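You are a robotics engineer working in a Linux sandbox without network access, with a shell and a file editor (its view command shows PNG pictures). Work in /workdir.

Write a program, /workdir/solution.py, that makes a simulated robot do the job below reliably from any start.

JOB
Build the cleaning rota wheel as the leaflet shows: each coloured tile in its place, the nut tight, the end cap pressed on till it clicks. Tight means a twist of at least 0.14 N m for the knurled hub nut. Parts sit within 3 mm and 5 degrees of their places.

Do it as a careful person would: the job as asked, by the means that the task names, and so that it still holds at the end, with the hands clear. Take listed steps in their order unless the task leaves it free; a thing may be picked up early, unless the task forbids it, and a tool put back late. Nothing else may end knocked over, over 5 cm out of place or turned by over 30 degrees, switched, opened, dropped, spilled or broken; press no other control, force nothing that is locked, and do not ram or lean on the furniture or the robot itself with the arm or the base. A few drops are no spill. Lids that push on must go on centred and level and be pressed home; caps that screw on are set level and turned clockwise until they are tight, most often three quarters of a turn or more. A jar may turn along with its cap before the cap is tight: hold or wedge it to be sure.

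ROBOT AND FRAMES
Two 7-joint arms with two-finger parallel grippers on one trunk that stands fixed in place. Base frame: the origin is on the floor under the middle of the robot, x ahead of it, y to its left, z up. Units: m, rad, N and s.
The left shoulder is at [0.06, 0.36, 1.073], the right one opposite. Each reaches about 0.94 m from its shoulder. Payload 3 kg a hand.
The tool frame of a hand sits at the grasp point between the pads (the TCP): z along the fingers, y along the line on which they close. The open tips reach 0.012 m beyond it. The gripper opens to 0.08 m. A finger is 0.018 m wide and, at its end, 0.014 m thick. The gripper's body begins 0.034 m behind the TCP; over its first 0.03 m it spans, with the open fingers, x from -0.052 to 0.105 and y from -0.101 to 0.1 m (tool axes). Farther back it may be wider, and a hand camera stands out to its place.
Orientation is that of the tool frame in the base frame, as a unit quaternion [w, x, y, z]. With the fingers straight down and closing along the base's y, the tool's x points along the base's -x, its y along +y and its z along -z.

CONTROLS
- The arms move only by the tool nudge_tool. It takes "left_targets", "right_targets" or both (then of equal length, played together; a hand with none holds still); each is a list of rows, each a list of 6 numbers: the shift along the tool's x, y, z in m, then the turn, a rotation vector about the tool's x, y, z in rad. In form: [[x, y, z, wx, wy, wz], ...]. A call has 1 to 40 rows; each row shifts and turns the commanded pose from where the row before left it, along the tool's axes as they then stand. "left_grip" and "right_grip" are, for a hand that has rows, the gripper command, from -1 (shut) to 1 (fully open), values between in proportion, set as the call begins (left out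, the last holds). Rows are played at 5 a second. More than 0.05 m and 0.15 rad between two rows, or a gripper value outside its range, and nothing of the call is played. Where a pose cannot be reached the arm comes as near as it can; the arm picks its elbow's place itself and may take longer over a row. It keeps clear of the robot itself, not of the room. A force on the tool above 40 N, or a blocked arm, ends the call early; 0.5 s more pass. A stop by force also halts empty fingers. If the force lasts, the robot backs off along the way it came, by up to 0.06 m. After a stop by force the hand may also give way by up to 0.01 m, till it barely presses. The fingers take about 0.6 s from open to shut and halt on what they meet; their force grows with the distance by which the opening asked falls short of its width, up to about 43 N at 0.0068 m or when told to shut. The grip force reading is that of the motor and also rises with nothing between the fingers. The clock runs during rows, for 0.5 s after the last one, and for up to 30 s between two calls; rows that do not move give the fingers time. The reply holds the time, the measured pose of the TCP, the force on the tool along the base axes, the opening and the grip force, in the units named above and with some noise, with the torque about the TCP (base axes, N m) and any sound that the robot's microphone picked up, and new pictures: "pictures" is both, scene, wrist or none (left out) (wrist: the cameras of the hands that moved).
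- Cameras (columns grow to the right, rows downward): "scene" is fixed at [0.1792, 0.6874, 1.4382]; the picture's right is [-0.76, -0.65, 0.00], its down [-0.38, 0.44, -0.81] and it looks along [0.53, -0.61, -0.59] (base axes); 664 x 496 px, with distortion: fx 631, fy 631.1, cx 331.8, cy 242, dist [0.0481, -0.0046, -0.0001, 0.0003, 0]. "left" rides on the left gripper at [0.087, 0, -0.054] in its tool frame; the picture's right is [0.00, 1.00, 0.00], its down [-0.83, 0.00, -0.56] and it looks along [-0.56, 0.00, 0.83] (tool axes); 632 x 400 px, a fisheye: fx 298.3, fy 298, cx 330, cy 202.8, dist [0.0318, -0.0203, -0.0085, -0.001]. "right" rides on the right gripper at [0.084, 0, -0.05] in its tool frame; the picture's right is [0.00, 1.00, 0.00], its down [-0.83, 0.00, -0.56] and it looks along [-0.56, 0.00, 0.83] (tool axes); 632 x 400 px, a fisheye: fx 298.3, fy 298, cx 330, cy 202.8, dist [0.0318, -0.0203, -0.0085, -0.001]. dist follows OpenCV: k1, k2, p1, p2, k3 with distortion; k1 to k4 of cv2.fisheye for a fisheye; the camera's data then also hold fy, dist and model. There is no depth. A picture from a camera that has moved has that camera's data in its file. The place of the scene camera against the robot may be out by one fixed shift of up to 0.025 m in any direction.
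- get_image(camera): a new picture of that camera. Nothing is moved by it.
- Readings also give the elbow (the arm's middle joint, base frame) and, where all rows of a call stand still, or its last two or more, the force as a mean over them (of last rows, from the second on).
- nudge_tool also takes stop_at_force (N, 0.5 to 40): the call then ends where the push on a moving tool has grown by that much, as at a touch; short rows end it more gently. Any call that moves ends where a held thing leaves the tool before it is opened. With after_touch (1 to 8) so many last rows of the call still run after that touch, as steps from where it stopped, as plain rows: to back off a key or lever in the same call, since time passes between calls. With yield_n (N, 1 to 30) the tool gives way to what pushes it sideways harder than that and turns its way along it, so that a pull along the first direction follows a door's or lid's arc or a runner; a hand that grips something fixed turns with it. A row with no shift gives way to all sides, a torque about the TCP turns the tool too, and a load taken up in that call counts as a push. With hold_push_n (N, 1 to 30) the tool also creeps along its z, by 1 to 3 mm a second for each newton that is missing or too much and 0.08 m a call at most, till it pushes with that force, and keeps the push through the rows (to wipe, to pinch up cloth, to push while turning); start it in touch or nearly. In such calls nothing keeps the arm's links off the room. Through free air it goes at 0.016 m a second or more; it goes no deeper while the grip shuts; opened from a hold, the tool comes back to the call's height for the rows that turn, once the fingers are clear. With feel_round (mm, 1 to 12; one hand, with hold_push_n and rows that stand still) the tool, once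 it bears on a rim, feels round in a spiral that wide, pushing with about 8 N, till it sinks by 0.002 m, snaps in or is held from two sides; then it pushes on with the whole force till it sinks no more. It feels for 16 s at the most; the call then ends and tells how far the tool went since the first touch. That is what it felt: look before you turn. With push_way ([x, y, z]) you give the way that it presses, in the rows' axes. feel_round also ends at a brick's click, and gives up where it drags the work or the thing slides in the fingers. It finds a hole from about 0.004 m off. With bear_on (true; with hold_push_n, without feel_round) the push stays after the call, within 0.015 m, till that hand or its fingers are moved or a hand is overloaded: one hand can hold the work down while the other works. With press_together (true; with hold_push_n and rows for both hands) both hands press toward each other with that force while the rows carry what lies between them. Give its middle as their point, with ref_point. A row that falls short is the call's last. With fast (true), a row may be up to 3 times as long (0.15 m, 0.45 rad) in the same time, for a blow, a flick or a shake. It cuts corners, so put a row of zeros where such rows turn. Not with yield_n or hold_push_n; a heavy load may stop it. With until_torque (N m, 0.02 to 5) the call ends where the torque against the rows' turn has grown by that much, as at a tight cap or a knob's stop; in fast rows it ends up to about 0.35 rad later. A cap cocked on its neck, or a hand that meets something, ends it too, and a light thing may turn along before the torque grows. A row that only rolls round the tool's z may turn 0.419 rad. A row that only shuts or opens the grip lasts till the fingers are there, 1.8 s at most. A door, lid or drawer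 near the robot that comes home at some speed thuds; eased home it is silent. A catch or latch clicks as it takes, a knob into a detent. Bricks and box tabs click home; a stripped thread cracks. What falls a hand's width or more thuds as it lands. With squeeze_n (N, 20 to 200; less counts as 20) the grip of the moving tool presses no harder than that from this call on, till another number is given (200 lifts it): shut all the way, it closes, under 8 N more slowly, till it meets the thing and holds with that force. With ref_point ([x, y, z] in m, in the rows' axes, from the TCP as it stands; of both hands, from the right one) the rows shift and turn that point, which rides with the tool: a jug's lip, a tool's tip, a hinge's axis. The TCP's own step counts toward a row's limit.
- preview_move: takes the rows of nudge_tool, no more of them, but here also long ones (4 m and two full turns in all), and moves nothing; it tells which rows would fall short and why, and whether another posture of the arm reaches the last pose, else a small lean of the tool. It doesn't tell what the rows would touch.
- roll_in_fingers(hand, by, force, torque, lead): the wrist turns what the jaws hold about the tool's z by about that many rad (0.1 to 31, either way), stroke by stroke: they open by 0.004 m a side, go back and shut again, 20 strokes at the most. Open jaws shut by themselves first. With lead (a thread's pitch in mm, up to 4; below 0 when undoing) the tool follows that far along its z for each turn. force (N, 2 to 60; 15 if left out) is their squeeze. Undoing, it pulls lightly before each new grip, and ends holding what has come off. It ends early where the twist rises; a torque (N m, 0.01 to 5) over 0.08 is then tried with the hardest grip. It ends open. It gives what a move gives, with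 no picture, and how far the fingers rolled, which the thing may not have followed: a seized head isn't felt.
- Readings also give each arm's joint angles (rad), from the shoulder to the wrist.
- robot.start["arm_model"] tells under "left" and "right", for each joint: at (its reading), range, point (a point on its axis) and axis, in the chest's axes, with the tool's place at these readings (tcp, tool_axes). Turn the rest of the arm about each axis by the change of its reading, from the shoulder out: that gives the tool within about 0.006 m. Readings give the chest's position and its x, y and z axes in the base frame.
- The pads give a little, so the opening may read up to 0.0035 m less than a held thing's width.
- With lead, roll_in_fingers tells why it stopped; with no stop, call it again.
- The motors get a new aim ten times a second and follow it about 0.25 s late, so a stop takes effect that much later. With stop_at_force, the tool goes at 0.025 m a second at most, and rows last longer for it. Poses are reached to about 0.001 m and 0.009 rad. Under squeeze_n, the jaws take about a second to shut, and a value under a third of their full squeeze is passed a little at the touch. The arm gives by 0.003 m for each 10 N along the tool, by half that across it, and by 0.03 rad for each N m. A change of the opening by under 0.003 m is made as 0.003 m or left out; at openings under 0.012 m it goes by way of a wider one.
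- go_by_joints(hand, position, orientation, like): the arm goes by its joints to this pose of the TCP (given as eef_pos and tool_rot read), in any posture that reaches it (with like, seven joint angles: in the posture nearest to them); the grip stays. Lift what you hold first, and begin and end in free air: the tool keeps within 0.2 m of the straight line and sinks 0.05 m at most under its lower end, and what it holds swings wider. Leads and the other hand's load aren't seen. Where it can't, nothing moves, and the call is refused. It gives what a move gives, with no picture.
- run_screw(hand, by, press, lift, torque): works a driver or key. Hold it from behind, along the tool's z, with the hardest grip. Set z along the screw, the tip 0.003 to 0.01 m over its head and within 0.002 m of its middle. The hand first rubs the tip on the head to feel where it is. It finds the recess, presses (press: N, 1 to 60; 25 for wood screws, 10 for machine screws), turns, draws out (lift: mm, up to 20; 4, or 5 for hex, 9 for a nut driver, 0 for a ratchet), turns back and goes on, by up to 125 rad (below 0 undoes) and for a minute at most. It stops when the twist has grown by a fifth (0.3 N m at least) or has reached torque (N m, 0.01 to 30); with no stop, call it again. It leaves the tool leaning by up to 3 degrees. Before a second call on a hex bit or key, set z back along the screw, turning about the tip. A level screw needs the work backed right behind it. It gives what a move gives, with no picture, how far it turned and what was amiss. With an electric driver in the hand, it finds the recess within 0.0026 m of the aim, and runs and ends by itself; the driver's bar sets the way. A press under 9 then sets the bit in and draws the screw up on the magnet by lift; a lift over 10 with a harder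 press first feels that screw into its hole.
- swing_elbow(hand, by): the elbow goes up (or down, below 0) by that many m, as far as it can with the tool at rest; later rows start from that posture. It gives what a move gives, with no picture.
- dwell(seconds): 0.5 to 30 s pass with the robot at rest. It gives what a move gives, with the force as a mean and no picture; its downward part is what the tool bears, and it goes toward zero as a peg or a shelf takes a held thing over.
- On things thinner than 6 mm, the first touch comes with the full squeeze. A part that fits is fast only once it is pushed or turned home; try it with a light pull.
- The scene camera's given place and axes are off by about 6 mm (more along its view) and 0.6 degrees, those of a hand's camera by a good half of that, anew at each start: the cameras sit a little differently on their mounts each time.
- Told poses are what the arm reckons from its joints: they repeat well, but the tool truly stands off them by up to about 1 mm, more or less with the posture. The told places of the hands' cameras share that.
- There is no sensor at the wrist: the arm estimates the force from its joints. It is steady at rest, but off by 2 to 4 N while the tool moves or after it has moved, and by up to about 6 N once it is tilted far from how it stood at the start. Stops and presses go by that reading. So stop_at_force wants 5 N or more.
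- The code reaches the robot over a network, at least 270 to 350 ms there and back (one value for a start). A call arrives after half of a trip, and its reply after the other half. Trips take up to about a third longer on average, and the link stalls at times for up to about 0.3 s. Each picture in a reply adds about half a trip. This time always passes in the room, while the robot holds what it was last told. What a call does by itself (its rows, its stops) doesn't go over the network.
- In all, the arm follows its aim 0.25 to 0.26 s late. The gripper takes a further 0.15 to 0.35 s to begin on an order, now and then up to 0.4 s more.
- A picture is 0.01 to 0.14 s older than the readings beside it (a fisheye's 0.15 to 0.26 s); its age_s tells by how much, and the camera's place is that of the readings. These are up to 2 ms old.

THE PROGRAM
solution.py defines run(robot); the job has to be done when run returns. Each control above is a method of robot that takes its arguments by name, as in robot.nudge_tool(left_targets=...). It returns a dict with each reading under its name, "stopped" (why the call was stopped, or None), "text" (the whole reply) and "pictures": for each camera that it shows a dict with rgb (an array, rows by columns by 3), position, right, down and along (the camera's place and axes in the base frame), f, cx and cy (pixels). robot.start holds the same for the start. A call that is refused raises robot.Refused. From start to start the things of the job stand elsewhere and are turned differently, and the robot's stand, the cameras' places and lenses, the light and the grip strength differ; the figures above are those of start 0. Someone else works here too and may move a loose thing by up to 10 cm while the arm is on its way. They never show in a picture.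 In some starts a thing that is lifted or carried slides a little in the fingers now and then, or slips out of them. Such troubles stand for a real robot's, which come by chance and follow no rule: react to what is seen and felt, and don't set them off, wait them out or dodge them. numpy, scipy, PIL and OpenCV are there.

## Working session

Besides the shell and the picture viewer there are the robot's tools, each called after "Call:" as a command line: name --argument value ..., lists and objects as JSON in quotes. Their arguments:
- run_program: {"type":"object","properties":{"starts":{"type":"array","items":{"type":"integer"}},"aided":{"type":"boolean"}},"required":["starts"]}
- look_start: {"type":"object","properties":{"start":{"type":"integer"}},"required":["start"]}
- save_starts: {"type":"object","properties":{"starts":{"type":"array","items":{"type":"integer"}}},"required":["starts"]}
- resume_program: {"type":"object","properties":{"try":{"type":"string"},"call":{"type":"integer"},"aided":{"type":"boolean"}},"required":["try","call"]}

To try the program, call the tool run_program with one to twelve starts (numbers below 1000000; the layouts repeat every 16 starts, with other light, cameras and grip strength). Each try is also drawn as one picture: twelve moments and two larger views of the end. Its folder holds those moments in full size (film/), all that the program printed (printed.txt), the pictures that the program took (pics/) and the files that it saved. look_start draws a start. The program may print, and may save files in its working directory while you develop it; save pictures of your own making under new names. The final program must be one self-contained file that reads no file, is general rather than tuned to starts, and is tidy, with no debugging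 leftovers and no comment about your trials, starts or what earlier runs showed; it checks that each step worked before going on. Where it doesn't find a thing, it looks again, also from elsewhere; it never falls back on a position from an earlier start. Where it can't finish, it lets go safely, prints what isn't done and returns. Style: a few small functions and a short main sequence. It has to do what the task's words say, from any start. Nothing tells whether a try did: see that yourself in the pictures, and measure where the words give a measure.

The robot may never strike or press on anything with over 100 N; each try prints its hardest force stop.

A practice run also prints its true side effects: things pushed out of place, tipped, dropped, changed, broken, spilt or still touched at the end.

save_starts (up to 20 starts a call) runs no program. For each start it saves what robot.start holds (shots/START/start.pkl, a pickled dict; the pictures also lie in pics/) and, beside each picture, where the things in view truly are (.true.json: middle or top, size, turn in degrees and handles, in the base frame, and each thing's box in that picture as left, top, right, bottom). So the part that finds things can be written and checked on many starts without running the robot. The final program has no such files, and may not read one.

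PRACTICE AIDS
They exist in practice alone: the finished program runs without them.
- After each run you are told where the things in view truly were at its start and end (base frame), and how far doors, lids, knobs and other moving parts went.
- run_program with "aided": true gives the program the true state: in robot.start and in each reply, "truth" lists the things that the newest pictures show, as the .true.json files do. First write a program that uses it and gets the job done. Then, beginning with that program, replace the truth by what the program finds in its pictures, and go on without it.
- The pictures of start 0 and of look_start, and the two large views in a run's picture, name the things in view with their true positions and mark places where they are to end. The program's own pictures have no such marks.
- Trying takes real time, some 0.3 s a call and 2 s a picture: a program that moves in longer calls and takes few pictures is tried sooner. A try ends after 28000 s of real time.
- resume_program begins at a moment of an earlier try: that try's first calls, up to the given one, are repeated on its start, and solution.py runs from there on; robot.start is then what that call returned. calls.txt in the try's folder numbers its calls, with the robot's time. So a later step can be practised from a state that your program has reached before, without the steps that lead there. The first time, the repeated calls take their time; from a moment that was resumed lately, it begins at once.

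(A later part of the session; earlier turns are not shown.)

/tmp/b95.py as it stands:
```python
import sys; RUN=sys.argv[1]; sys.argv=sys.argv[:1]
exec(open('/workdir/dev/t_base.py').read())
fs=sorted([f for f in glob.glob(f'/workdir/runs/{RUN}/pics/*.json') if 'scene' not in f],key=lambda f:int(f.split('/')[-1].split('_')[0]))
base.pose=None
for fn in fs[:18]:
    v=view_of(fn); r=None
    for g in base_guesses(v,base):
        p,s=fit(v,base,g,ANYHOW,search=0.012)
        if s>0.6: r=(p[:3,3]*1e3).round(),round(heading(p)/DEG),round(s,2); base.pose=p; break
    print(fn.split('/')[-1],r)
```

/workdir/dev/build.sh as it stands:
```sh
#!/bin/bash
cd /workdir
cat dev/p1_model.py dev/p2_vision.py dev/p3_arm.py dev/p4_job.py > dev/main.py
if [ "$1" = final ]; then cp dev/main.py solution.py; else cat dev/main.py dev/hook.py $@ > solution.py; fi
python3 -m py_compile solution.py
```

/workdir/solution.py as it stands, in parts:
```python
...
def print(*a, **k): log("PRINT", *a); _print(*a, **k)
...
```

```bash
cd /workdir && d=$(ls -d runs/*_start101 | tail -1); echo $d; grep -vE "^\[[0-9]+\]   fit#" $d/log.txt | grep -vE "\. go_by|> " | cut -c1-420 | sed -n '8,80p'
```

```text
runs/038_start101
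[11]   . nudge l 2  t=1513.2 [0.67, 0.0491, 0.8751] F [0.0, 1.6, 2.4] op 0.03  
[12] < slide_base checkpoint 12 cpu 0.2
[12] < way_out [-120.    0.    0.] cpu 0.1
[13]   . nudge l 3  t=1516.3 [0.6705, 0.0497, 0.931] F [-0.5, 0.8, 1.5] op 0.03  
[15]   . nudge l 6  t=1522.2 [0.8611, 0.2468, 0.8005] F [-1.0, 1.4, 1.7] op 0.03  
[16]   . nudge l 1 {'left_grip': -1.0} t=1523.6 [0.861, 0.2471, 0.7998] F [-2.3, 1.2, 1.3] op 0.0  
[17]   . nudge l 15 {'stop_at_force': 6} t=1527.3 [0.8609, 0.2468, 0.7707] F [-2.4, -1.2, 0.0] op 0.0  stopped in row 14 (left hand): the force on the tool changed by as much as was asked; the commanded pose now lies on the row's line, as far along as the tool got
[18]   . nudge l 40 {'hold_push_n': 6, 'push_way': [-0.3426080107785892, 0.0003478253916528322, 0.9394783818523101]} t=1536.1 [0.7486, 0.2477, 0.7536] F [4.2, 2.3, 7.4] op 0.0  
[19]   . nudge l 1 {'hold_push_n': 6, 'push_way': [-0.3426080107785892, 0.0003478253916528322, 0.9394783818523101]} t=1537.1 [0.7372, 0.2467, 0.7639] F [-1.3, -0.4, 1.2] op 0.0  
[20]   . nudge l 2  t=1538.4 [0.7374, 0.2461, 0.7939] F [-1.0, -0.1, 0.2] op 0.0  
[20] tool [-0.12 19.34  0.02] [ 0.13  0.73  0.02  1.88 -0.3   0.2  -2.72]
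[21] truth [([0.863, 0.246, 0.748], 180, 43.0)]
[21] < way_out [-120.    0.    0.] cpu 0.1
[22]   . nudge l 6  t=1542.0 [0.7368, 0.2469, 0.9301] F [0.1, 1.6, -0.3] op 0.0  
[24]   . nudge l 6  t=1546.2 [0.8635, 0.2463, 0.8] F [-0.7, -0.6, -0.1] op 0.0  
[25]   . nudge l 1 {'left_grip': -1.0} t=1547.2 [0.8633, 0.2461, 0.7997] F [-0.5, -0.6, 0.0] op 0.0  
[26]   . nudge l 15 {'stop_at_force': 6} t=1550.7 [0.8631, 0.2457, 0.7704] F [-1.1, 0.7, 0.3] op 0.0  stopped in row 13 (left hand): the force on the tool changed by as much as was asked; the commanded pose now lies on the row's line, as far along as the tool got
[27]   . nudge l 40 {'hold_push_n': 6, 'push_way': [-0.3407544570235051, -0.005909036826996987, 0.9401337581974137]} t=1552.4 [0.8555, 0.2461, 0.7681] F [-0.5, -0.2, 0.3] op 0.0101  stopped in row 5 (left hand): the force on the tool passed its limit at 40 N (the readings are from after the stop); the commanded pose is now the measured one
[28]   . nudge l 2  t=1553.6 [0.8557, 0.2454, 0.7989] F [-0.9, -2.1, 1.0] op 0.0  
[28] tool [-0.06 20.15 -0.34] [ 0.07  1.03  0.09  1.28 -0.24  0.48 -2.84]
[29] truth [([0.868, 0.248, 0.748], 180, 48.0)]
[29] < way_out [-120.    0.    0.] cpu 0.1
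[30]   . nudge l 6  t=1557.2 [0.8557, 0.246, 0.9303] F [-1.5, -0.9, -0.7] op 0.0  
[32]   . nudge l 6  t=1560.5 [0.8685, 0.2491, 0.8] F [-1.8, 0.1, 0.6] op 0.0  
[33]   . nudge l 1 {'left_grip': -1.0} t=1561.5 [0.8684, 0.249, 0.8002] F [-1.9, 0.1, 0.9] op 0.0  
[34]   . nudge l 15 {'stop_at_force': 6} t=1565.0 [0.8697, 0.2481, 0.7706] F [-0.1, -0.6, 0.2] op 0.0  stopped in row 13 (left hand): the force on the tool changed by as much as was asked; the commanded pose now lies on the row's line, as far along as the tool got
[35]   . nudge l 40 {'hold_push_n': 6, 'push_way': [-0.344454113916146, 0.005904927667133444, 0.9387845840423076]} t=1573.9 [0.7558, 0.2484, 0.7536] F [2.5, -1.9, 6.8] op 0.0  
[36]   . nudge l 1 {'hold_push_n': 6, 'push_way': [-0.344454113916146, 0.005904927667133444, 0.9387845840423076]} t=1574.9 [0.7471, 0.2479, 0.7627] F [-2.2, 0.0, 0.9] op 0.0  
[37]   . nudge l 2  t=1576.1 [0.747, 0.2479, 0.7942] F [-2.6, 1.3, 0.8] op 0.0  
[37] tool [-0.06 20.04  0.36] [ 0.12  0.75  0.02  1.84 -0.33  0.21 -2.7 ]
[38] truth [([0.853, 0.247, 0.749], 89, 92.0)]
[38] < way_out [-120.    0.    0.] cpu 0.1
[39]   . nudge l 6  t=1579.8 [0.7479, 0.247, 0.9299] F [-0.7, 3.0, 0.0] op 0.0  
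[41]   . nudge l 6  t=1583.7 [0.8532, 0.2464, 0.8007] F [0.0, -1.5, 1.6] op 0.0  
[42]   . nudge l 1 {'left_grip': -1.0} t=1584.7 [0.8531, 0.2467, 0.7998] F [0.1, -0.9, 1.2] op 0.0  
[43]   . nudge l 15 {'stop_at_force': 6} t=1588.2 [0.8531, 0.2466, 0.771] F [-1.6, -0.6, 1.1] op 0.0  stopped in row 13 (left hand): the force on the tool changed by as much as was asked; the commanded pose now lies on the row's line, as far along as the tool got
[44]   . nudge l 40 {'hold_push_n': 6, 'push_way': [-0.3426083532150394, -5.579158410004511e-16, 0.9394783213609984]} t=1597.0 [0.7362, 0.2474, 0.7538] F [4.5, 0.5, 6.8] op 0.0  
[45]   . nudge l 2  t=1598.3 [0.7333, 0.2466, 0.7788] F [-1.1, -0.7, 0.8] op 0.0  
[45] tool [ 0.   20.17 -0.  ] [ 0.14  0.76  0.    1.89 -0.32  0.15 -2.69]
[46] truth [([0.837, 0.247, 0.748], 0, 135.0)]
[46] < way_out [-120.    0.    0.] cpu 0.1
[47]   . nudge l 7  t=1602.2 [0.7336, 0.2471, 0.9296] F [0.7, -1.5, 0.5] op 0.0  
[49]   . nudge l 6  t=1606.0 [0.8368, 0.2469, 0.7996] F [-2.0, 0.1, 0.5] op 0.0  
[50]   . nudge l 1 {'left_grip': -1.0} t=1607.0 [0.8367, 0.2469, 0.7994] F [-1.7, 0.6, -0.1] op 0.0  
[51]   . nudge l 14 {'stop_at_force': 6} t=1610.3 [0.8376, 0.2468, 0.7704] F [-1.3, -0.5, -0.2] op 0.0  stopped in row 13 (left hand): the force on the tool changed by as much as was asked; the commanded pose now lies on the row's line, as far along as the tool got
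[52]   . nudge l 40 {'hold_push_n': 6, 'push_way': [-0.3407575233414054, -1.2061842245503105e-16, 0.9401512167126264]} t=1619.2 [0.7201, 0.2472, 0.7536] F [4.0, 1.9, 6.5] op 0.0  
[53]   . nudge l 1 {'hold_push_n': 6, 'push_way': [-0.3407575233414054, -1.2061842245503105e-16, 0.9401512167126264]} t=1620.2 [0.7156, 0.2469, 0.764] F [-1.8, 0.9, -1.1] op 0.0  
[54]   . nudge l 2  t=1621.4 [0.7154, 0.2468, 0.7936] F [-0.8, 1.1, 2.6] op 0.0  
[54] tool [-0.   19.45  0.  ] [ 0.15  0.69 -0.01  1.97 -0.29  0.15 -2.71]
[55] truth [([0.839, 0.247, 0.748], 0, 135.0)]
[56]   . nudge l 6  t=1624.7 [0.7153, 0.2467, 0.9298] F [-0.7, -0.8, 1.1] op 0.0  
[57] END cpu 3.282600961
```

```bash
cd /workdir && dev/build.sh final && awk 'length>125{print FILENAME": "FNR": "length}' solution.py; grep -nE "open\(|pickle|truth|log\(|import " solution.py; md5sum solution.py; mkdir -p dev/old/w9b && cp dev/p[1-4]_*.py dev/old/w9b/
```

```text
6:import functools
7:import itertools
9:import cv2
10:import numpy as np
11:from scipy.ndimage import median_filter
12:from scipy.optimize import differential_evolution, least_squares
13:from scipy.spatial import ConvexHull
14:from scipy.spatial.transform import Rotation
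511bebef775fbb14e4d26628d76ba2f5  solution.py
```

Call:
run_program --starts '[106,107,108,109,110,111,112,113,114,115,116,117]' --aided false

```text
start 106: the program ran to its end; ended at 1036 s after 418 calls; force stops 0; side effects: none; picture: runs/039_start106/film.png
truly, at the start (base frame, m): rota base middle [0.761, 0.054, 0.79], turned -101.0 degrees; red chore tile middle [0.757, 0.314, 0.748], turned -86.0 degrees; yellow chore tile middle [0.575, 0.273, 0.748], turned -91.0 degrees; blue chore tile middle [0.674, -0.198, 0.748], turned -90.0 degrees; orange chore tile middle [0.75, -0.191, 0.748], turned -98.0 degrees; green chore tile middle [0.664, 0.296, 0.748], turned -75.0 degrees; purple chore tile middle [0.573, -0.203, 0.748], turned -90.0 degrees; spacer bush middle [0.874, -0.184, 0.749], turned -123.0 degrees; room number wheel middle [0.903, 0.379, 0.749], turned -78.0 degrees; week disc middle [0.837, -0.271, 0.746], turned -95.0 degrees; brass collar middle [0.854, 0.253, 0.745], turned -93.0 degrees; knurled hub nut middle [0.745, -0.294, 0.748], turned -101.0 degrees; end cap middle [0.594, -0.32, 0.748], turned -94.0 degrees
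truly, at the end (base frame, m): rota base middle [0.741, 0.057, 0.79], turned -107.0 degrees; red chore tile middle [0.673, 0.077, 0.762], turned -107.0 degrees; yellow chore tile middle [0.692, -0.003, 0.762], turned -47.0 degrees; blue chore tile middle [0.771, -0.027, 0.762], turned 13.0 degrees; orange chore tile middle [0.831, 0.03, 0.762], turned 73.0 degrees; green chore tile middle [0.811, 0.111, 0.762], turned 133.0 degrees; purple chore tile middle [0.733, 0.134, 0.762], turned -167.0 degrees; room number wheel middle [0.752, 0.053, 0.781], turned -107.0 degrees; week disc middle [0.752, 0.054, 0.797], turned -107.0 degrees; brass collar middle [0.752, 0.053, 0.808], turned -99.0 degrees; knurled hub nut middle [0.752, 0.054, 0.822], turned -109.0 degrees; end cap middle [0.752, 0.054, 0.841], turned -89.0 degrees
the green tile slipped out on its way; looking again
the orange tile slipped out on its way; looking again

start 107: the program ran to its end; ended at 926 s after 350 calls; force stops 0; side effects: none; picture: runs/039_start107/film.png
truly, at the start (base frame, m): rota base middle [0.721, 0.054, 0.79], turned -100.0 degrees; red chore tile middle [0.763, 0.304, 0.748], turned -86.0 degrees; yellow chore tile middle [0.557, 0.3, 0.748], turned -100.0 degrees; blue chore tile middle [0.684, -0.203, 0.748], turned -76.0 degrees; orange chore tile middle [0.762, -0.188, 0.748], turned -93.0 degrees; green chore tile middle [0.648, 0.294, 0.748], turned -81.0 degrees; purple chore tile middle [0.557, -0.186, 0.748], turned -94.0 degrees; spacer bush middle [0.831, -0.185, 0.749], turned -87.0 degrees; room number wheel middle [0.888, 0.37, 0.749], turned -110.0 degrees; week disc middle [0.904, -0.252, 0.746], turned -122.0 degrees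; brass collar middle [0.847, 0.244, 0.745], turned -78.0 degrees; knurled hub nut middle [0.792, -0.332, 0.748], turned -123.0 degrees; end cap middle [0.594, -0.273, 0.748], turned -112.0 degrees
truly, at the end (base frame, m): rota base middle [0.719, 0.055, 0.79], turned -111.0 degrees; red chore tile middle [0.654, 0.081, 0.762], turned -111.0 degrees; yellow chore tile middle [0.667, -0.001, 0.762], turned -51.0 degrees; blue chore tile middle [0.742, -0.031, 0.762], turned 9.0 degrees; orange chore tile middle [0.807, 0.02, 0.762], turned 69.0 degrees; green chore tile middle [0.794, 0.103, 0.762], turned 129.0 degrees; purple chore tile middle [0.717, 0.133, 0.762], turned -171.0 degrees; room number wheel middle [0.73, 0.051, 0.781], turned -110.0 degrees; week disc middle [0.731, 0.051, 0.797], turned -110.0 degrees; brass collar middle [0.73, 0.051, 0.808], turned -85.0 degrees; knurled hub nut middle [0.731, 0.051, 0.822], turned -123.0 degrees; end cap middle [0.731, 0.051, 0.841], turned -136.0 degrees

start 108: the program ran to its end; ended at 930 s after 346 calls; force stops 0; side effects: none; picture: runs/039_start108/film.png
truly, at the start (base frame, m): rota base middle [0.747, 0.05, 0.79], turned -90.0 degrees; red chore tile middle [0.76, 0.284, 0.748], turned -86.0 degrees; yellow chore tile middle [0.6, 0.301, 0.748], turned -94.0 degrees; blue chore tile middle [0.687, -0.2, 0.748], turned -102.0 degrees; orange chore tile middle [0.776, -0.167, 0.748], turned -93.0 degrees; green chore tile middle [0.679, 0.306, 0.748], turned -79.0 degrees; purple chore tile middle [0.562, -0.196, 0.748], turned -88.0 degrees; spacer bush middle [0.848, -0.151, 0.749], turned -74.0 degrees; room number wheel middle [0.887, 0.383, 0.749],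 turned -81.0 degrees; week disc middle [0.835, -0.282, 0.746], turned -114.0 degrees; brass collar middle [0.896, 0.217, 0.745], turned -59.0 degrees; knurled hub nut middle [0.758, -0.323, 0.748], turned -76.0 degrees; end cap middle [0.602, -0.327, 0.748], turned -69.0 degrees
truly, at the end (base frame, m): rota base middle [0.739, 0.052, 0.79], turned -88.0 degrees; red chore tile middle [0.669, 0.049, 0.762], turned -88.0 degrees; yellow chore tile middle [0.713, -0.02, 0.762], turned -28.0 degrees; blue chore tile middle [0.796, -0.017, 0.762], turned 32.0 degrees; orange chore tile middle [0.834, 0.057, 0.762], turned 92.0 degrees; green chore tile middle [0.79, 0.126, 0.762], turned 152.0 degrees; purple chore tile middle [0.707, 0.122, 0.762], turned -148.0 degrees; room number wheel middle [0.752, 0.053, 0.781], turned -88.0 degrees; week disc middle [0.752, 0.053, 0.797], turned -88.0 degrees; brass collar middle [0.752, 0.053, 0.808], turned -79.0 degrees; knurled hub nut middle [0.751, 0.053, 0.822], turned -70.0 degrees; end cap middle [0.751, 0.053, 0.842], turned -64.0 degrees

start 109: the program ran to its end; ended at 912 s after 349 calls; force stops 0; side effects: none; picture: runs/039_start109/film.png
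truly, at the start (base frame, m): rota base middle [0.69, 0.065, 0.79], turned -90.0 degrees; red chore tile middle [0.785, 0.296, 0.748], turned -96.0 degrees; yellow chore tile middle [0.559, 0.292, 0.748], turned -93.0 degrees; blue chore tile middle [0.696, -0.193, 0.748], turned -89.0 degrees; orange chore tile middle [0.78, -0.164, 0.748], turned -87.0 degrees; green chore tile middle [0.666, 0.325, 0.748], turned -91.0 degrees; purple chore tile middle [0.59, -0.203, 0.748], turned -107.0 degrees; spacer bush middle [0.857, -0.043, 0.749], turned -107.0 degrees; room number wheel middle [0.924, 0.359, 0.749], turned -73.0 degrees; week disc middle [0.829, -0.282, 0.746], turned -107.0 degrees; brass collar middle [0.723, 0.284, 0.745], turned -104.0 degrees; knurled hub nut middle [0.714, -0.292, 0.748], turned -78.0 degrees; end cap middle [0.582, -0.301, 0.748], turned -115.0 degrees
truly, at the end (base frame, m): rota base middle [0.689, 0.068, 0.79], turned -96.0 degrees; red chore tile middle [0.619, 0.075, 0.762], turned -96.0 degrees; yellow chore tile middle [0.652, 0.0, 0.762], turned -36.0 degrees; blue chore tile middle [0.734, -0.008, 0.762], turned 24.0 degrees; orange chore tile middle [0.783, 0.058, 0.762], turned 84.0 degrees; green chore tile middle [0.749, 0.134, 0.762], turned 144.0 degrees; purple chore tile middle [0.666, 0.142, 0.762], turned -156.0 degrees; room number wheel middle [0.701, 0.067, 0.781], turned -94.0 degrees; week disc middle [0.7, 0.067, 0.797], turned -94.0 degrees; brass collar middle [0.7, 0.067, 0.808], turned -109.0 degrees; knurled hub nut middle [0.701, 0.067, 0.822], turned -87.0 degrees; end cap middle [0.701, 0.067, 0.841], turned -122.0 degrees

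start 110: the program ran to its end; ended at 1225 s after 501 calls; force stops 0; side effects: none; picture: runs/039_start110/film.png
truly, at the start (base frame, m): rota base middle [0.683, 0.066, 0.79], turned -88.0 degrees; red chore tile middle [0.765, 0.288, 0.748], turned -86.0 degrees; yellow chore tile middle [0.583, 0.316, 0.748], turned -104.0 degrees; blue chore tile middle [0.678, -0.164, 0.748], turned -94.0 degrees; orange chore tile middle [0.771, -0.175, 0.748], turned -90.0 degrees; green chore tile middle [0.678, 0.327, 0.748], turned -73.0 degrees; purple chore tile middle [0.589, -0.174, 0.748], turned -64.0 degrees; spacer bush middle [0.83, -0.172, 0.749], turned -96.0 degrees; room number wheel middle [0.88, 0.354, 0.749], turned -89.0 degrees; week disc middle [0.839, -0.26, 0.746], turned -91.0 degrees; brass collar middle [0.857, 0.209, 0.745], turned -103.0 degrees; knurled hub nut middle [0.732, -0.281, 0.748], turned -96.0 degrees; end cap middle [0.648, -0.296, 0.748], turned -124.0 degrees; leaflet middle [0.992, 0.045, 0.873], turned -89.0 degrees
truly, at the end (base frame, m): rota base middle [0.627, 0.044, 0.79], turned -92.0 degrees; red chore tile middle [0.556, 0.046, 0.762], turned -92.0 degrees; yellow chore tile middle [0.596, -0.026, 0.762], turned -32.0 degrees; blue chore tile middle [0.678, -0.028, 0.762], turned 28.0 degrees; orange chore tile middle [0.721, 0.042, 0.762], turned 88.0 degrees; green chore tile middle [0.681, 0.114, 0.762], turned 148.0 degrees; purple chore tile middle [0.599, 0.117, 0.762], turned -152.0 degrees; room number wheel middle [0.638, 0.044, 0.781], turned -90.0 degrees; week disc middle [0.638, 0.044, 0.797], turned -90.0 degrees; brass collar middle [0.638, 0.044, 0.808], turned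 -120.0 degrees; knurled hub nut middle [0.639, 0.044, 0.822], turned -105.0 degrees; end cap middle [0.639, 0.044, 0.841], turned 145.0 degrees
the green tile slipped out on its way; looking again
the end cap slipped out on its way; looking again
the end cap is not where it was put; looking again

start 111: the program ran to its end; ended at 899 s after 339 calls; force stops 0; side effects: none; picture: runs/039_start111/film.png
truly, at the start (base frame, m): rota base middle [0.722, 0.051, 0.79], turned -97.0 degrees; red chore tile middle [0.76, 0.293, 0.748], turned -99.0 degrees; yellow chore tile middle [0.602, 0.299, 0.748], turned -107.0 degrees; blue chore tile middle [0.681, -0.208, 0.748], turned -96.0 degrees; orange chore tile middle [0.766, -0.196, 0.748], turned -96.0 degrees; green chore tile middle [0.681, 0.271, 0.748], turned -91.0 degrees; purple chore tile middle [0.601, -0.211, 0.748], turned -105.0 degrees; spacer bush middle [0.835, -0.183, 0.749], turned -97.0 degrees; room number wheel middle [0.937, 0.362, 0.749], turned -88.0 degrees; week disc middle [0.876, -0.258, 0.746], turned -54.0 degrees; brass collar middle [0.837, 0.261, 0.745], turned -90.0 degrees; knurled hub nut middle [0.76, -0.336, 0.748], turned -70.0 degrees; end cap middle [0.683, -0.345, 0.748], turned -113.0 degrees
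truly, at the end (base frame, m): rota base middle [0.719, 0.054, 0.79], turned -102.0 degrees; red chore tile middle [0.65, 0.068, 0.762], turned -102.0 degrees; yellow chore tile middle [0.676, -0.01, 0.762], turned -42.0 degrees; blue chore tile middle [0.756, -0.027, 0.762], turned 18.0 degrees; orange chore tile middle [0.811, 0.034, 0.762], turned 78.0 degrees; green chore tile middle [0.786, 0.113, 0.762], turned 138.0 degrees; purple chore tile middle [0.705, 0.13, 0.762], turned -162.0 degrees; room number wheel middle [0.731, 0.052, 0.781], turned -101.0 degrees; week disc middle [0.731, 0.051, 0.797], turned -101.0 degrees; brass collar middle [0.731, 0.052, 0.808], turned -95.0 degrees; knurled hub nut middle [0.731, 0.051, 0.822], turned -47.0 degrees; end cap middle [0.731, 0.051, 0.841], turned -73.0 degrees

start 112: the program ran to its end; ended at 1067 s after 431 calls; force stops 0; side effects: none; picture: runs/039_start112/film.png
truly, at the start (base frame, m): rota base middle [0.681, 0.038, 0.79], turned -91.0 degrees; red chore tile middle [0.756, 0.269, 0.748], turned -89.0 degrees; yellow chore tile middle [0.597, 0.328, 0.748], turned -118.0 degrees; blue chore tile middle [0.674, -0.193, 0.748], turned -90.0 degrees; orange chore tile middle [0.762, -0.176, 0.748], turned -90.0 degrees; green chore tile middle [0.687, 0.269, 0.748], turned -91.0 degrees; purple chore tile middle [0.593, -0.204, 0.748], turned -102.0 degrees; spacer bush middle [0.853, -0.138, 0.749], turned -113.0 degrees; room number wheel middle [0.884, 0.345, 0.749], turned -83.0 degrees; week disc middle [0.837, -0.287, 0.746], turned -86.0 degrees; brass collar middle [0.862, 0.217, 0.745], turned -108.0 degrees; knurled hub nut middle [0.839, -0.212,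 0.748], turned -88.0 degrees; end cap middle [0.572, -0.318, 0.748], turned -55.0 degrees
truly, at the end (base frame, m): rota base middle [0.682, 0.038, 0.79], turned -91.0 degrees; red chore tile middle [0.612, 0.04, 0.762], turned -91.0 degrees; yellow chore tile middle [0.651, -0.032, 0.762], turned -31.0 degrees; blue chore tile middle [0.733, -0.034, 0.762], turned 29.0 degrees; orange chore tile middle [0.776, 0.037, 0.762], turned 89.0 degrees; green chore tile middle [0.736, 0.108, 0.762], turned 149.0 degrees; purple chore tile middle [0.654, 0.11, 0.762], turned -151.0 degrees; room number wheel middle [0.693, 0.038, 0.781], turned -91.0 degrees; week disc middle [0.693, 0.038, 0.797], turned -92.0 degrees; brass collar middle [0.693, 0.038, 0.808], turned -107.0 degrees; knurled hub nut middle [0.694, 0.038, 0.822], turned -81.0 degrees; end cap middle [0.694, 0.038, 0.841], turned -64.0 degrees
the orange tile slipped out on its way; looking again
the room number wheel slipped out on its way; looking again
the end cap is not where it was; looking again

start 113: the program ran to its end; ended at 916 s after 358 calls; force stops 0; side effects: none; picture: runs/039_start113/film.png
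truly, at the start (base frame, m): rota base middle [0.689, 0.061, 0.79], turned -96.0 degrees; red chore tile middle [0.764, 0.313, 0.748], turned -93.0 degrees; yellow chore tile middle [0.587, 0.285, 0.748], turned -92.0 degrees; blue chore tile middle [0.687, -0.173, 0.748], turned -102.0 degrees; orange chore tile middle [0.772, -0.168, 0.748], turned -75.0 degrees; green chore tile middle [0.696, 0.31, 0.748], turned -89.0 degrees; purple chore tile middle [0.582, -0.167, 0.748], turned -71.0 degrees; spacer bush middle [0.845, -0.134, 0.749], turned -98.0 degrees; room number wheel middle [0.902, 0.369, 0.749], turned -72.0 degrees; week disc middle [0.823, -0.286, 0.746], turned -108.0 degrees; brass collar middle [0.866, 0.107, 0.745], turned -105.0 degrees; knurled hub nut middle [0.733, -0.29, 0.748], turned -117.0 degrees; end cap middle [0.618, -0.334, 0.748], turned -109.0 degrees
truly, at the end (base frame, m): rota base middle [0.689, 0.062, 0.79], turned -100.0 degrees; red chore tile middle [0.62, 0.075, 0.762], turned -100.0 degrees; yellow chore tile middle [0.647, -0.003, 0.762], turned -40.0 degrees; blue chore tile middle [0.728, -0.018, 0.762], turned 20.0 degrees; orange chore tile middle [0.782, 0.045, 0.762], turned 79.0 degrees; green chore tile middle [0.754, 0.123, 0.762], turned 140.0 degrees; purple chore tile middle [0.673, 0.138, 0.762], turned -161.0 degrees; room number wheel middle [0.701, 0.06, 0.781], turned -101.0 degrees; week disc middle [0.7, 0.06, 0.797], turned -102.0 degrees; brass collar middle [0.701, 0.06, 0.808], turned -119.0 degrees; knurled hub nut middle [0.701, 0.06, 0.822], turned -127.0 degrees; end cap middle [0.701, 0.06, 0.841], turned -65.0 degrees

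start 114: the program ran to its end; ended at 968 s after 386 calls; force stops 0; side effects: none; picture: runs/039_start114/film.png
truly, at the start (base frame, m): rota base middle [0.684, 0.045, 0.79], turned -96.0 degrees; red chore tile middle [0.759, 0.298, 0.748], turned -80.0 degrees; yellow chore tile middle [0.573, 0.277, 0.748], turned -112.0 degrees; blue chore tile middle [0.696, -0.185, 0.748], turned -91.0 degrees; orange chore tile middle [0.767, -0.191, 0.748], turned -86.0 degrees; green chore tile middle [0.681, 0.3, 0.748], turned -84.0 degrees; purple chore tile middle [0.623, -0.192, 0.748], turned -83.0 degrees; spacer bush middle [0.88, -0.112, 0.749], turned -112.0 degrees; room number wheel middle [0.89, 0.368, 0.749], turned -105.0 degrees; week disc middle [0.849, -0.277, 0.746], turned -97.0 degrees; brass collar middle [0.832, 0.23, 0.745], turned -86.0 degrees; knurled hub nut middle [0.857, -0.183, 0.748], turned -98.0 degrees; end cap middle [0.555, -0.198, 0.748], turned -104.0 degrees
truly, at the end (base frame, m): rota base middle [0.662, 0.024, 0.79], turned -96.0 degrees; red chore tile middle [0.592, 0.03, 0.762], turned -96.0 degrees; yellow chore tile middle [0.626, -0.045, 0.762], turned -36.0 degrees; blue chore tile middle [0.708, -0.053, 0.762], turned 24.0 degrees; orange chore tile middle [0.755, 0.014, 0.762], turned 85.0 degrees; green chore tile middle [0.722, 0.089, 0.762], turned 144.0 degrees; purple chore tile middle [0.64, 0.098, 0.762], turned -156.0 degrees; room number wheel middle [0.674, 0.022, 0.781], turned -96.0 degrees; week disc middle [0.674, 0.022, 0.797], turned -97.0 degrees; brass collar middle [0.674, 0.022, 0.808], turned -90.0 degrees; knurled hub nut middle [0.674, 0.022, 0.822], turned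 -102.0 degrees; end cap middle [0.674, 0.022, 0.841], turned -112.0 degrees
the hub nut slipped out on its way; looking again

start 115: the program ran to its end; ended at 911 s after 366 calls; force stops 0; side effects: none; picture: runs/039_start115/film.png
truly, at the start (base frame, m): rota base middle [0.7, 0.052, 0.79], turned -86.0 degrees; red chore tile middle [0.773, 0.289, 0.748], turned -83.0 degrees; yellow chore tile middle [0.598, 0.285, 0.748], turned -97.0 degrees; blue chore tile middle [0.693, -0.199, 0.748], turned -88.0 degrees; orange chore tile middle [0.772, -0.183, 0.748], turned -95.0 degrees; green chore tile middle [0.679, 0.269, 0.748], turned -95.0 degrees; purple chore tile middle [0.612, -0.18, 0.748], turned -97.0 degrees; spacer bush middle [0.877, -0.049, 0.749], turned -89.0 degrees; room number wheel middle [0.899, 0.344, 0.749], turned -94.0 degrees; week disc middle [0.845, -0.231, 0.746], turned -88.0 degrees; brass collar middle [0.882, 0.146, 0.745], turned -97.0 degrees; knurled hub nut middle [0.801, -0.336, 0.748], turned -75.0 degrees; end cap middle [0.664, -0.288, 0.748], turned -88.0 degrees
truly, at the end (base frame, m): rota base middle [0.7, 0.051, 0.79], turned -86.0 degrees; red chore tile middle [0.63, 0.046, 0.762], turned -86.0 degrees; yellow chore tile middle [0.676, -0.021, 0.762], turned -26.0 degrees; blue chore tile middle [0.757, -0.016, 0.762], turned 34.0 degrees; orange chore tile middle [0.794, 0.058, 0.762], turned 93.0 degrees; green chore tile middle [0.749, 0.126, 0.762], turned 154.0 degrees; purple chore tile middle [0.667, 0.121, 0.762], turned -146.0 degrees; room number wheel middle [0.712, 0.052, 0.781], turned -86.0 degrees; week disc middle [0.712, 0.052, 0.797], turned -88.0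 degrees; brass collar middle [0.712, 0.052, 0.808], turned -48.0 degrees; knurled hub nut middle [0.712, 0.052, 0.822], turned -43.0 degrees; end cap middle [0.712, 0.052, 0.841], turned -96.0 degrees

start 116: the program ran to its end; ended at 1095 s after 435 calls; force stops 0; side effects: none; picture: runs/039_start116/film.png
truly, at the start (base frame, m): rota base middle [0.736, 0.055, 0.79], turned -88.0 degrees; red chore tile middle [0.784, 0.307, 0.748], turned -87.0 degrees; yellow chore tile middle [0.602, 0.331, 0.748], turned -87.0 degrees; blue chore tile middle [0.696, -0.181, 0.748], turned -95.0 degrees; orange chore tile middle [0.77, -0.164, 0.748], turned -94.0 degrees; green chore tile middle [0.702, 0.305, 0.748], turned -71.0 degrees; purple chore tile middle [0.603, -0.19, 0.748], turned -75.0 degrees; spacer bush middle [0.832, -0.144, 0.749], turned -84.0 degrees; room number wheel middle [0.944, 0.291, 0.749], turned -91.0 degrees; week disc middle [0.861, -0.227, 0.746], turned -98.0 degrees; brass collar middle [0.847, 0.229, 0.745], turned -97.0 degrees; knurled hub nut middle [0.777, -0.303, 0.748], turned -91.0 degrees; end cap middle [0.622, -0.302, 0.748], turned -88.0 degrees
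truly, at the end (base frame, m): rota base middle [0.735, 0.056, 0.79], turned -87.0 degrees; red chore tile middle [0.664, 0.052, 0.762], turned -87.0 degrees; yellow chore tile middle [0.709, -0.017, 0.762], turned -27.0 degrees; blue chore tile middle [0.791, -0.014, 0.762], turned 33.0 degrees; orange chore tile middle [0.829, 0.06, 0.762], turned 93.0 degrees; green chore tile middle [0.784, 0.13, 0.762], turned 153.0 degrees; purple chore tile middle [0.702, 0.125, 0.762], turned -147.0 degrees; room number wheel middle [0.746, 0.056, 0.781], turned -87.0 degrees; week disc middle [0.747, 0.056, 0.797], turned -88.0 degrees; brass collar middle [0.747, 0.056, 0.808], turned -102.0 degrees; knurled hub nut middle [0.747, 0.056, 0.822], turned -84.0 degrees; end cap middle [0.747, 0.056, 0.841], turned -97.0 degrees
the purple tile slipped out on its way; looking again
the purple tile slipped out on its way; looking again
the purple tile is not where it was; looking again

start 117: the program ran to its end; ended at 896 s after 354 calls; force stops 0; side effects: none; picture: runs/039_start117/film.png
truly, at the start (base frame, m): rota base middle [0.751, 0.044, 0.79], turned -86.0 degrees; red chore tile middle [0.758, 0.261, 0.748], turned -94.0 degrees; yellow chore tile middle [0.581, 0.291, 0.748], turned -72.0 degrees; blue chore tile middle [0.69, -0.178, 0.748], turned -88.0 degrees; orange chore tile middle [0.762, -0.184, 0.748], turned -96.0 degrees; green chore tile middle [0.679, 0.31, 0.748], turned -86.0 degrees; purple chore tile middle [0.573, -0.105, 0.748], turned -90.0 degrees; spacer bush middle [0.85, -0.173, 0.749], turned -58.0 degrees; room number wheel middle [0.899, 0.372, 0.749], turned -83.0 degrees; week disc middle [0.833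, -0.291, 0.746], turned -86.0 degrees; brass collar middle [0.904, 0.221, 0.745], turned -107.0 degrees; knurled hub nut middle [0.74, -0.288, 0.748], turned -58.0 degrees; end cap middle [0.609, -0.29, 0.748], turned -108.0 degrees
truly, at the end (base frame, m): rota base middle [0.742, 0.045, 0.79], turned -86.0 degrees; red chore tile middle [0.672, 0.04, 0.762], turned -86.0 degrees; yellow chore tile middle [0.718, -0.028, 0.762], turned -26.0 degrees; blue chore tile middle [0.799, -0.023, 0.762], turned 34.0 degrees; orange chore tile middle [0.836, 0.05, 0.762], turned 94.0 degrees; green chore tile middle [0.79, 0.12, 0.762], turned 154.0 degrees; purple chore tile middle [0.708, 0.114, 0.762], turned -146.0 degrees; room number wheel middle [0.754, 0.046, 0.781], turned -87.0 degrees; week disc middle [0.754, 0.046, 0.797], turned -88.0 degrees; brass collar middle [0.754, 0.046, 0.808], turned -122.0 degrees; knurled hub nut middle [0.754, 0.046, 0.822], turned -67.0 degrees; end cap middle [0.754, 0.046, 0.841], turned -133.0 degrees
```

```bash
cd /workdir && cat > /tmp/m2.py <<'E'
import numpy as np
# base, red, yellow, blue, orange, green, purple, wheel, disc, collar, nut, cap : x y yaw
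D={
106:"741 57 -107;673 77 -107;692 -3 -47;771 -27 13;831 30 73;811 111 133;733 134 -167;752 53 -107;752 54 -107;752 53 0;752 54 0;752 54 0",
107:"719 55 -111;654 81 -111;667 -1 -51;742 -31 9;807 20 69;794 103 129;717 133 -171;730 51 -110;731 51 -110;730 51 0;731 51 0;731 51 0",
108:"739 52 -88;669 49 -88;713 -20 -28;796 -17 32;834 57 92;790 126 152;707 122 -148;752 53 -88;752 53 -88;752 53 0;751 53 0;751 53 0",
109:"689 68 -96;619 75 -96;652 0 -36;734 -8 24;783 58 84;749 134 144;666 142 -156;701 67 -94;700 67 -94;700 67 0;701 67 0;701 67 0",
110:"627 44 -92;556 46 -92;596 -26 -32;678 -28 28;721 42 88;681 114 148;599 117 -152;638 44 -90;638 44 -90;638 44 0;639 44 0;639 44 0",
111:"719 54 -102;650 68 -102;676 -10 -42;756 -27 18;811 34 78;786 113 138;705 130 -162;731 52 -101;731 51 -101;731 52 0;731 51 0;731 51 0",
112:"682 38 -91;612 40 -91;651 -32 -31;733 -34 29;776 37 89;736 108 149;654 110 -151;693 38 -91;693 38 -92;693 38 0;694 38 0;694 38 0",
113:"689 62 -100;620 75 -100;647 -3 -40;728 -18 20;782 45 79;754 123 140;673 138 -161;701 60 -101;700 60 -102;701 60 0;701 60 0;701 60 0",
114:"662 24 -96;592 30 -96;626 -45 -36;708 -53 24;755 14 85;722 89 144;640 98 -156;674 22 -96;674 22 -97;674 22 0;674 22 0;674 22 0",
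115:"700 51 -86;630 46 -86;676 -21 -26;757 -16 34;794 58 93;749 126 154;667 121 -146;712 52 -86;712 52 -88;712 52 0;712 52 0;712 52 0",
116:"735 56 -87;664 52 -87;709 -17 -27;791 -14 33;829 60 93;784 130 153;702 125 -147;746 56 -87;747 56 -88;747 56 0;747 56 0;747 56 0",
117:"742 45 -86;672 40 -86;718 -28 -26;799 -23 34;836 50 94;790 120 154;708 114 -146;754 46 -87;754 46 -88;754 46 0;754 46 0;754 46 0"}
w=lambda a,m=360:(a+m/2)%m-m/2
for k,s in D.items():
    A=np.array([[float(x) for x in r.split()] for r in s.split(';')]); h=np.radians(A[0,2]+90); post=A[0,:2]+12*np.array([np.cos(h),np.sin(h)])
    e=[np.linalg.norm(A[1+i,:2]-post-82.25*np.array([np.cos(h+np.radians(180+60*i)),np.sin(h+np.radians(180+60*i))])) for i in range(6)]
    y=[abs(w(A[1+i,2]-A[0,2]-60*i)) for i in range(6)]
    print(k,'tiles %.1f mm %.0f deg'%(max(e),max(y)),'| rings %.1f mm'%np.linalg.norm(A[7:,:2]-post,axis=1).max(),'| wheel %.0f disc %.0f deg'%(w(A[7,2]-A[0,2]),w(A[8,2]-A[0,2])))
E
python3 /tmp/m2.py; for s in 110 114; do echo $s; python3 /tmp/b95.py 039_start$s | cut -c1-70 | head -14; done; md5sum solution.py runs/039_start117/solution.py
```

```text
106 tiles 2.2 mm 0 deg | rings 0.7 mm | wheel 0 disc 0 deg
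107 tiles 1.2 mm 0 deg | rings 0.9 mm | wheel 1 disc 1 deg
108 tiles 1.9 mm 0 deg | rings 1.2 mm | wheel 0 disc 0 deg
109 tiles 1.5 mm 0 deg | rings 1.0 mm | wheel 2 disc 2 deg
110 tiles 1.7 mm 0 deg | rings 1.1 mm | wheel 2 disc 2 deg
111 tiles 0.7 mm 0 deg | rings 0.6 mm | wheel 1 disc 1 deg
112 tiles 1.0 mm 0 deg | rings 1.0 mm | wheel 0 disc -1 deg
113 tiles 1.1 mm 1 deg | rings 0.8 mm | wheel -1 disc -2 deg
114 tiles 1.3 mm 1 deg | rings 0.7 mm | wheel 0 disc -1 deg
115 tiles 1.4 mm 1 deg | rings 0.2 mm | wheel 0 disc -2 deg
116 tiles 1.8 mm 0 deg | rings 1.2 mm | wheel 0 disc -1 deg
117 tiles 1.6 mm 0 deg | rings 0.2 mm | wheel -1 disc -2 deg
110
000_left.json (array([696.,  67., 734.]), 2, np.float64(0.95))
000_right.json (array([703.,  65., 734.]), 2, np.float64(0.9))
004_right.json (array([702.,  64., 735.]), 2, np.float64(0.91))
007_right.json (array([702.,  63., 735.]), 2, np.float64(0.83))
013_right.json (array([633.,  41., 732.]), 3, np.float64(0.96))
018_right.json (array([633.,  47., 732.]), 3, np.float64(0.97))
023_right.json (array([642.,  52., 735.]), 3, np.float64(0.91))
027_right.json (array([645.,  40., 735.]), 3, np.float64(0.88))
030_right.json (array([645.,  41., 735.]), 3, np.float64(0.83))
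036_right.json (array([633.,  41., 732.]), 3, np.float64(0.98))
041_right.json (array([634.,  47., 732.]), 3, np.float64(0.95))
046_right.json (array([642.,  52., 735.]), 3, np.float64(0.93))
051_left.json (array([639.,  45., 735.]), 3, np.float64(0.87))
055_left.json (array([639.,  45., 735.]), 3, np.float64(0.82))
114
000_left.json (array([697.,  42., 741.]), -6, np.float64(0.94))
000_right.json (array([699.,  48., 740.]), -6, np.float64(0.82))
004_right.json (array([699.,  45., 738.]), -6, np.float64(0.9))
007_right.json (array([699.,  45., 739.]), -6, np.float64(0.81))
013_right.json (array([676.,  20., 737.]), -6, np.float64(0.99))
018_right.json (array([674.,  21., 737.]), -6, np.float64(0.98))
023_right.json (array([674.,  26., 738.]), -6, np.float64(0.9))
027_right.json (array([678.,  23., 738.]), -6, np.float64(0.88))
030_right.json (array([678.,  23., 738.]), -6, np.float64(0.82))
035_right.json (array([675.,  21., 737.]), -6, np.float64(0.95))
041_right.json (array([674.,  21., 737.]), -6, np.float64(0.93))
046_right.json (array([675.,  26., 739.]), -6, np.float64(0.89))
051_left.json (array([677.,  20., 741.]), -6, np.float64(0.9))
055_left.json (array([677.,  23., 741.]), -6, np.float64(0.81))
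511bebef775fbb14e4d26628d76ba2f5  solution.py
511bebef775fbb14e4d26628d76ba2f5  runs/039_start117/solution.py
```

View /workdir/runs/039_start110/film.png

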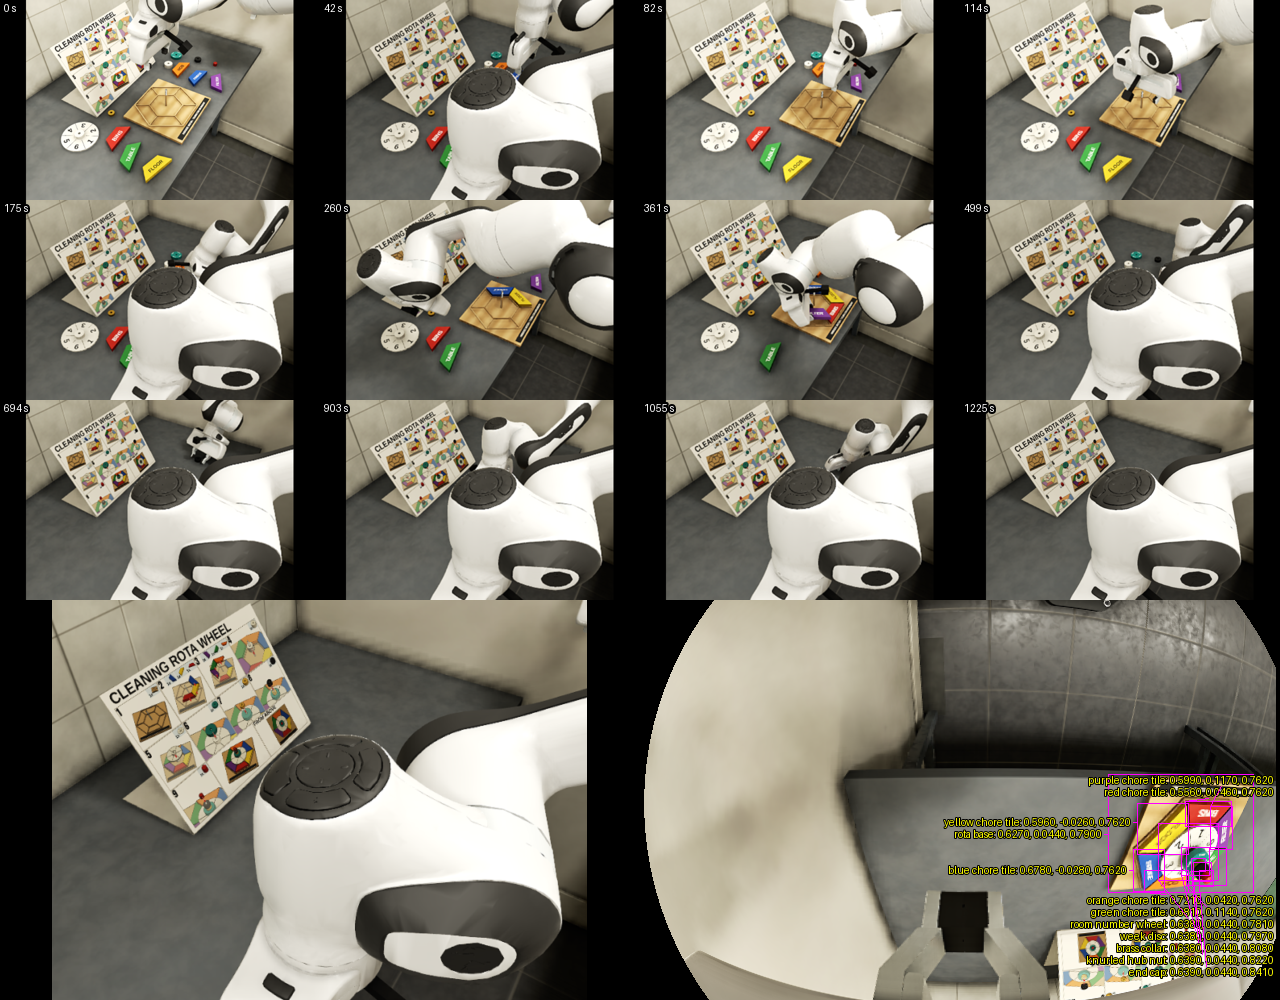

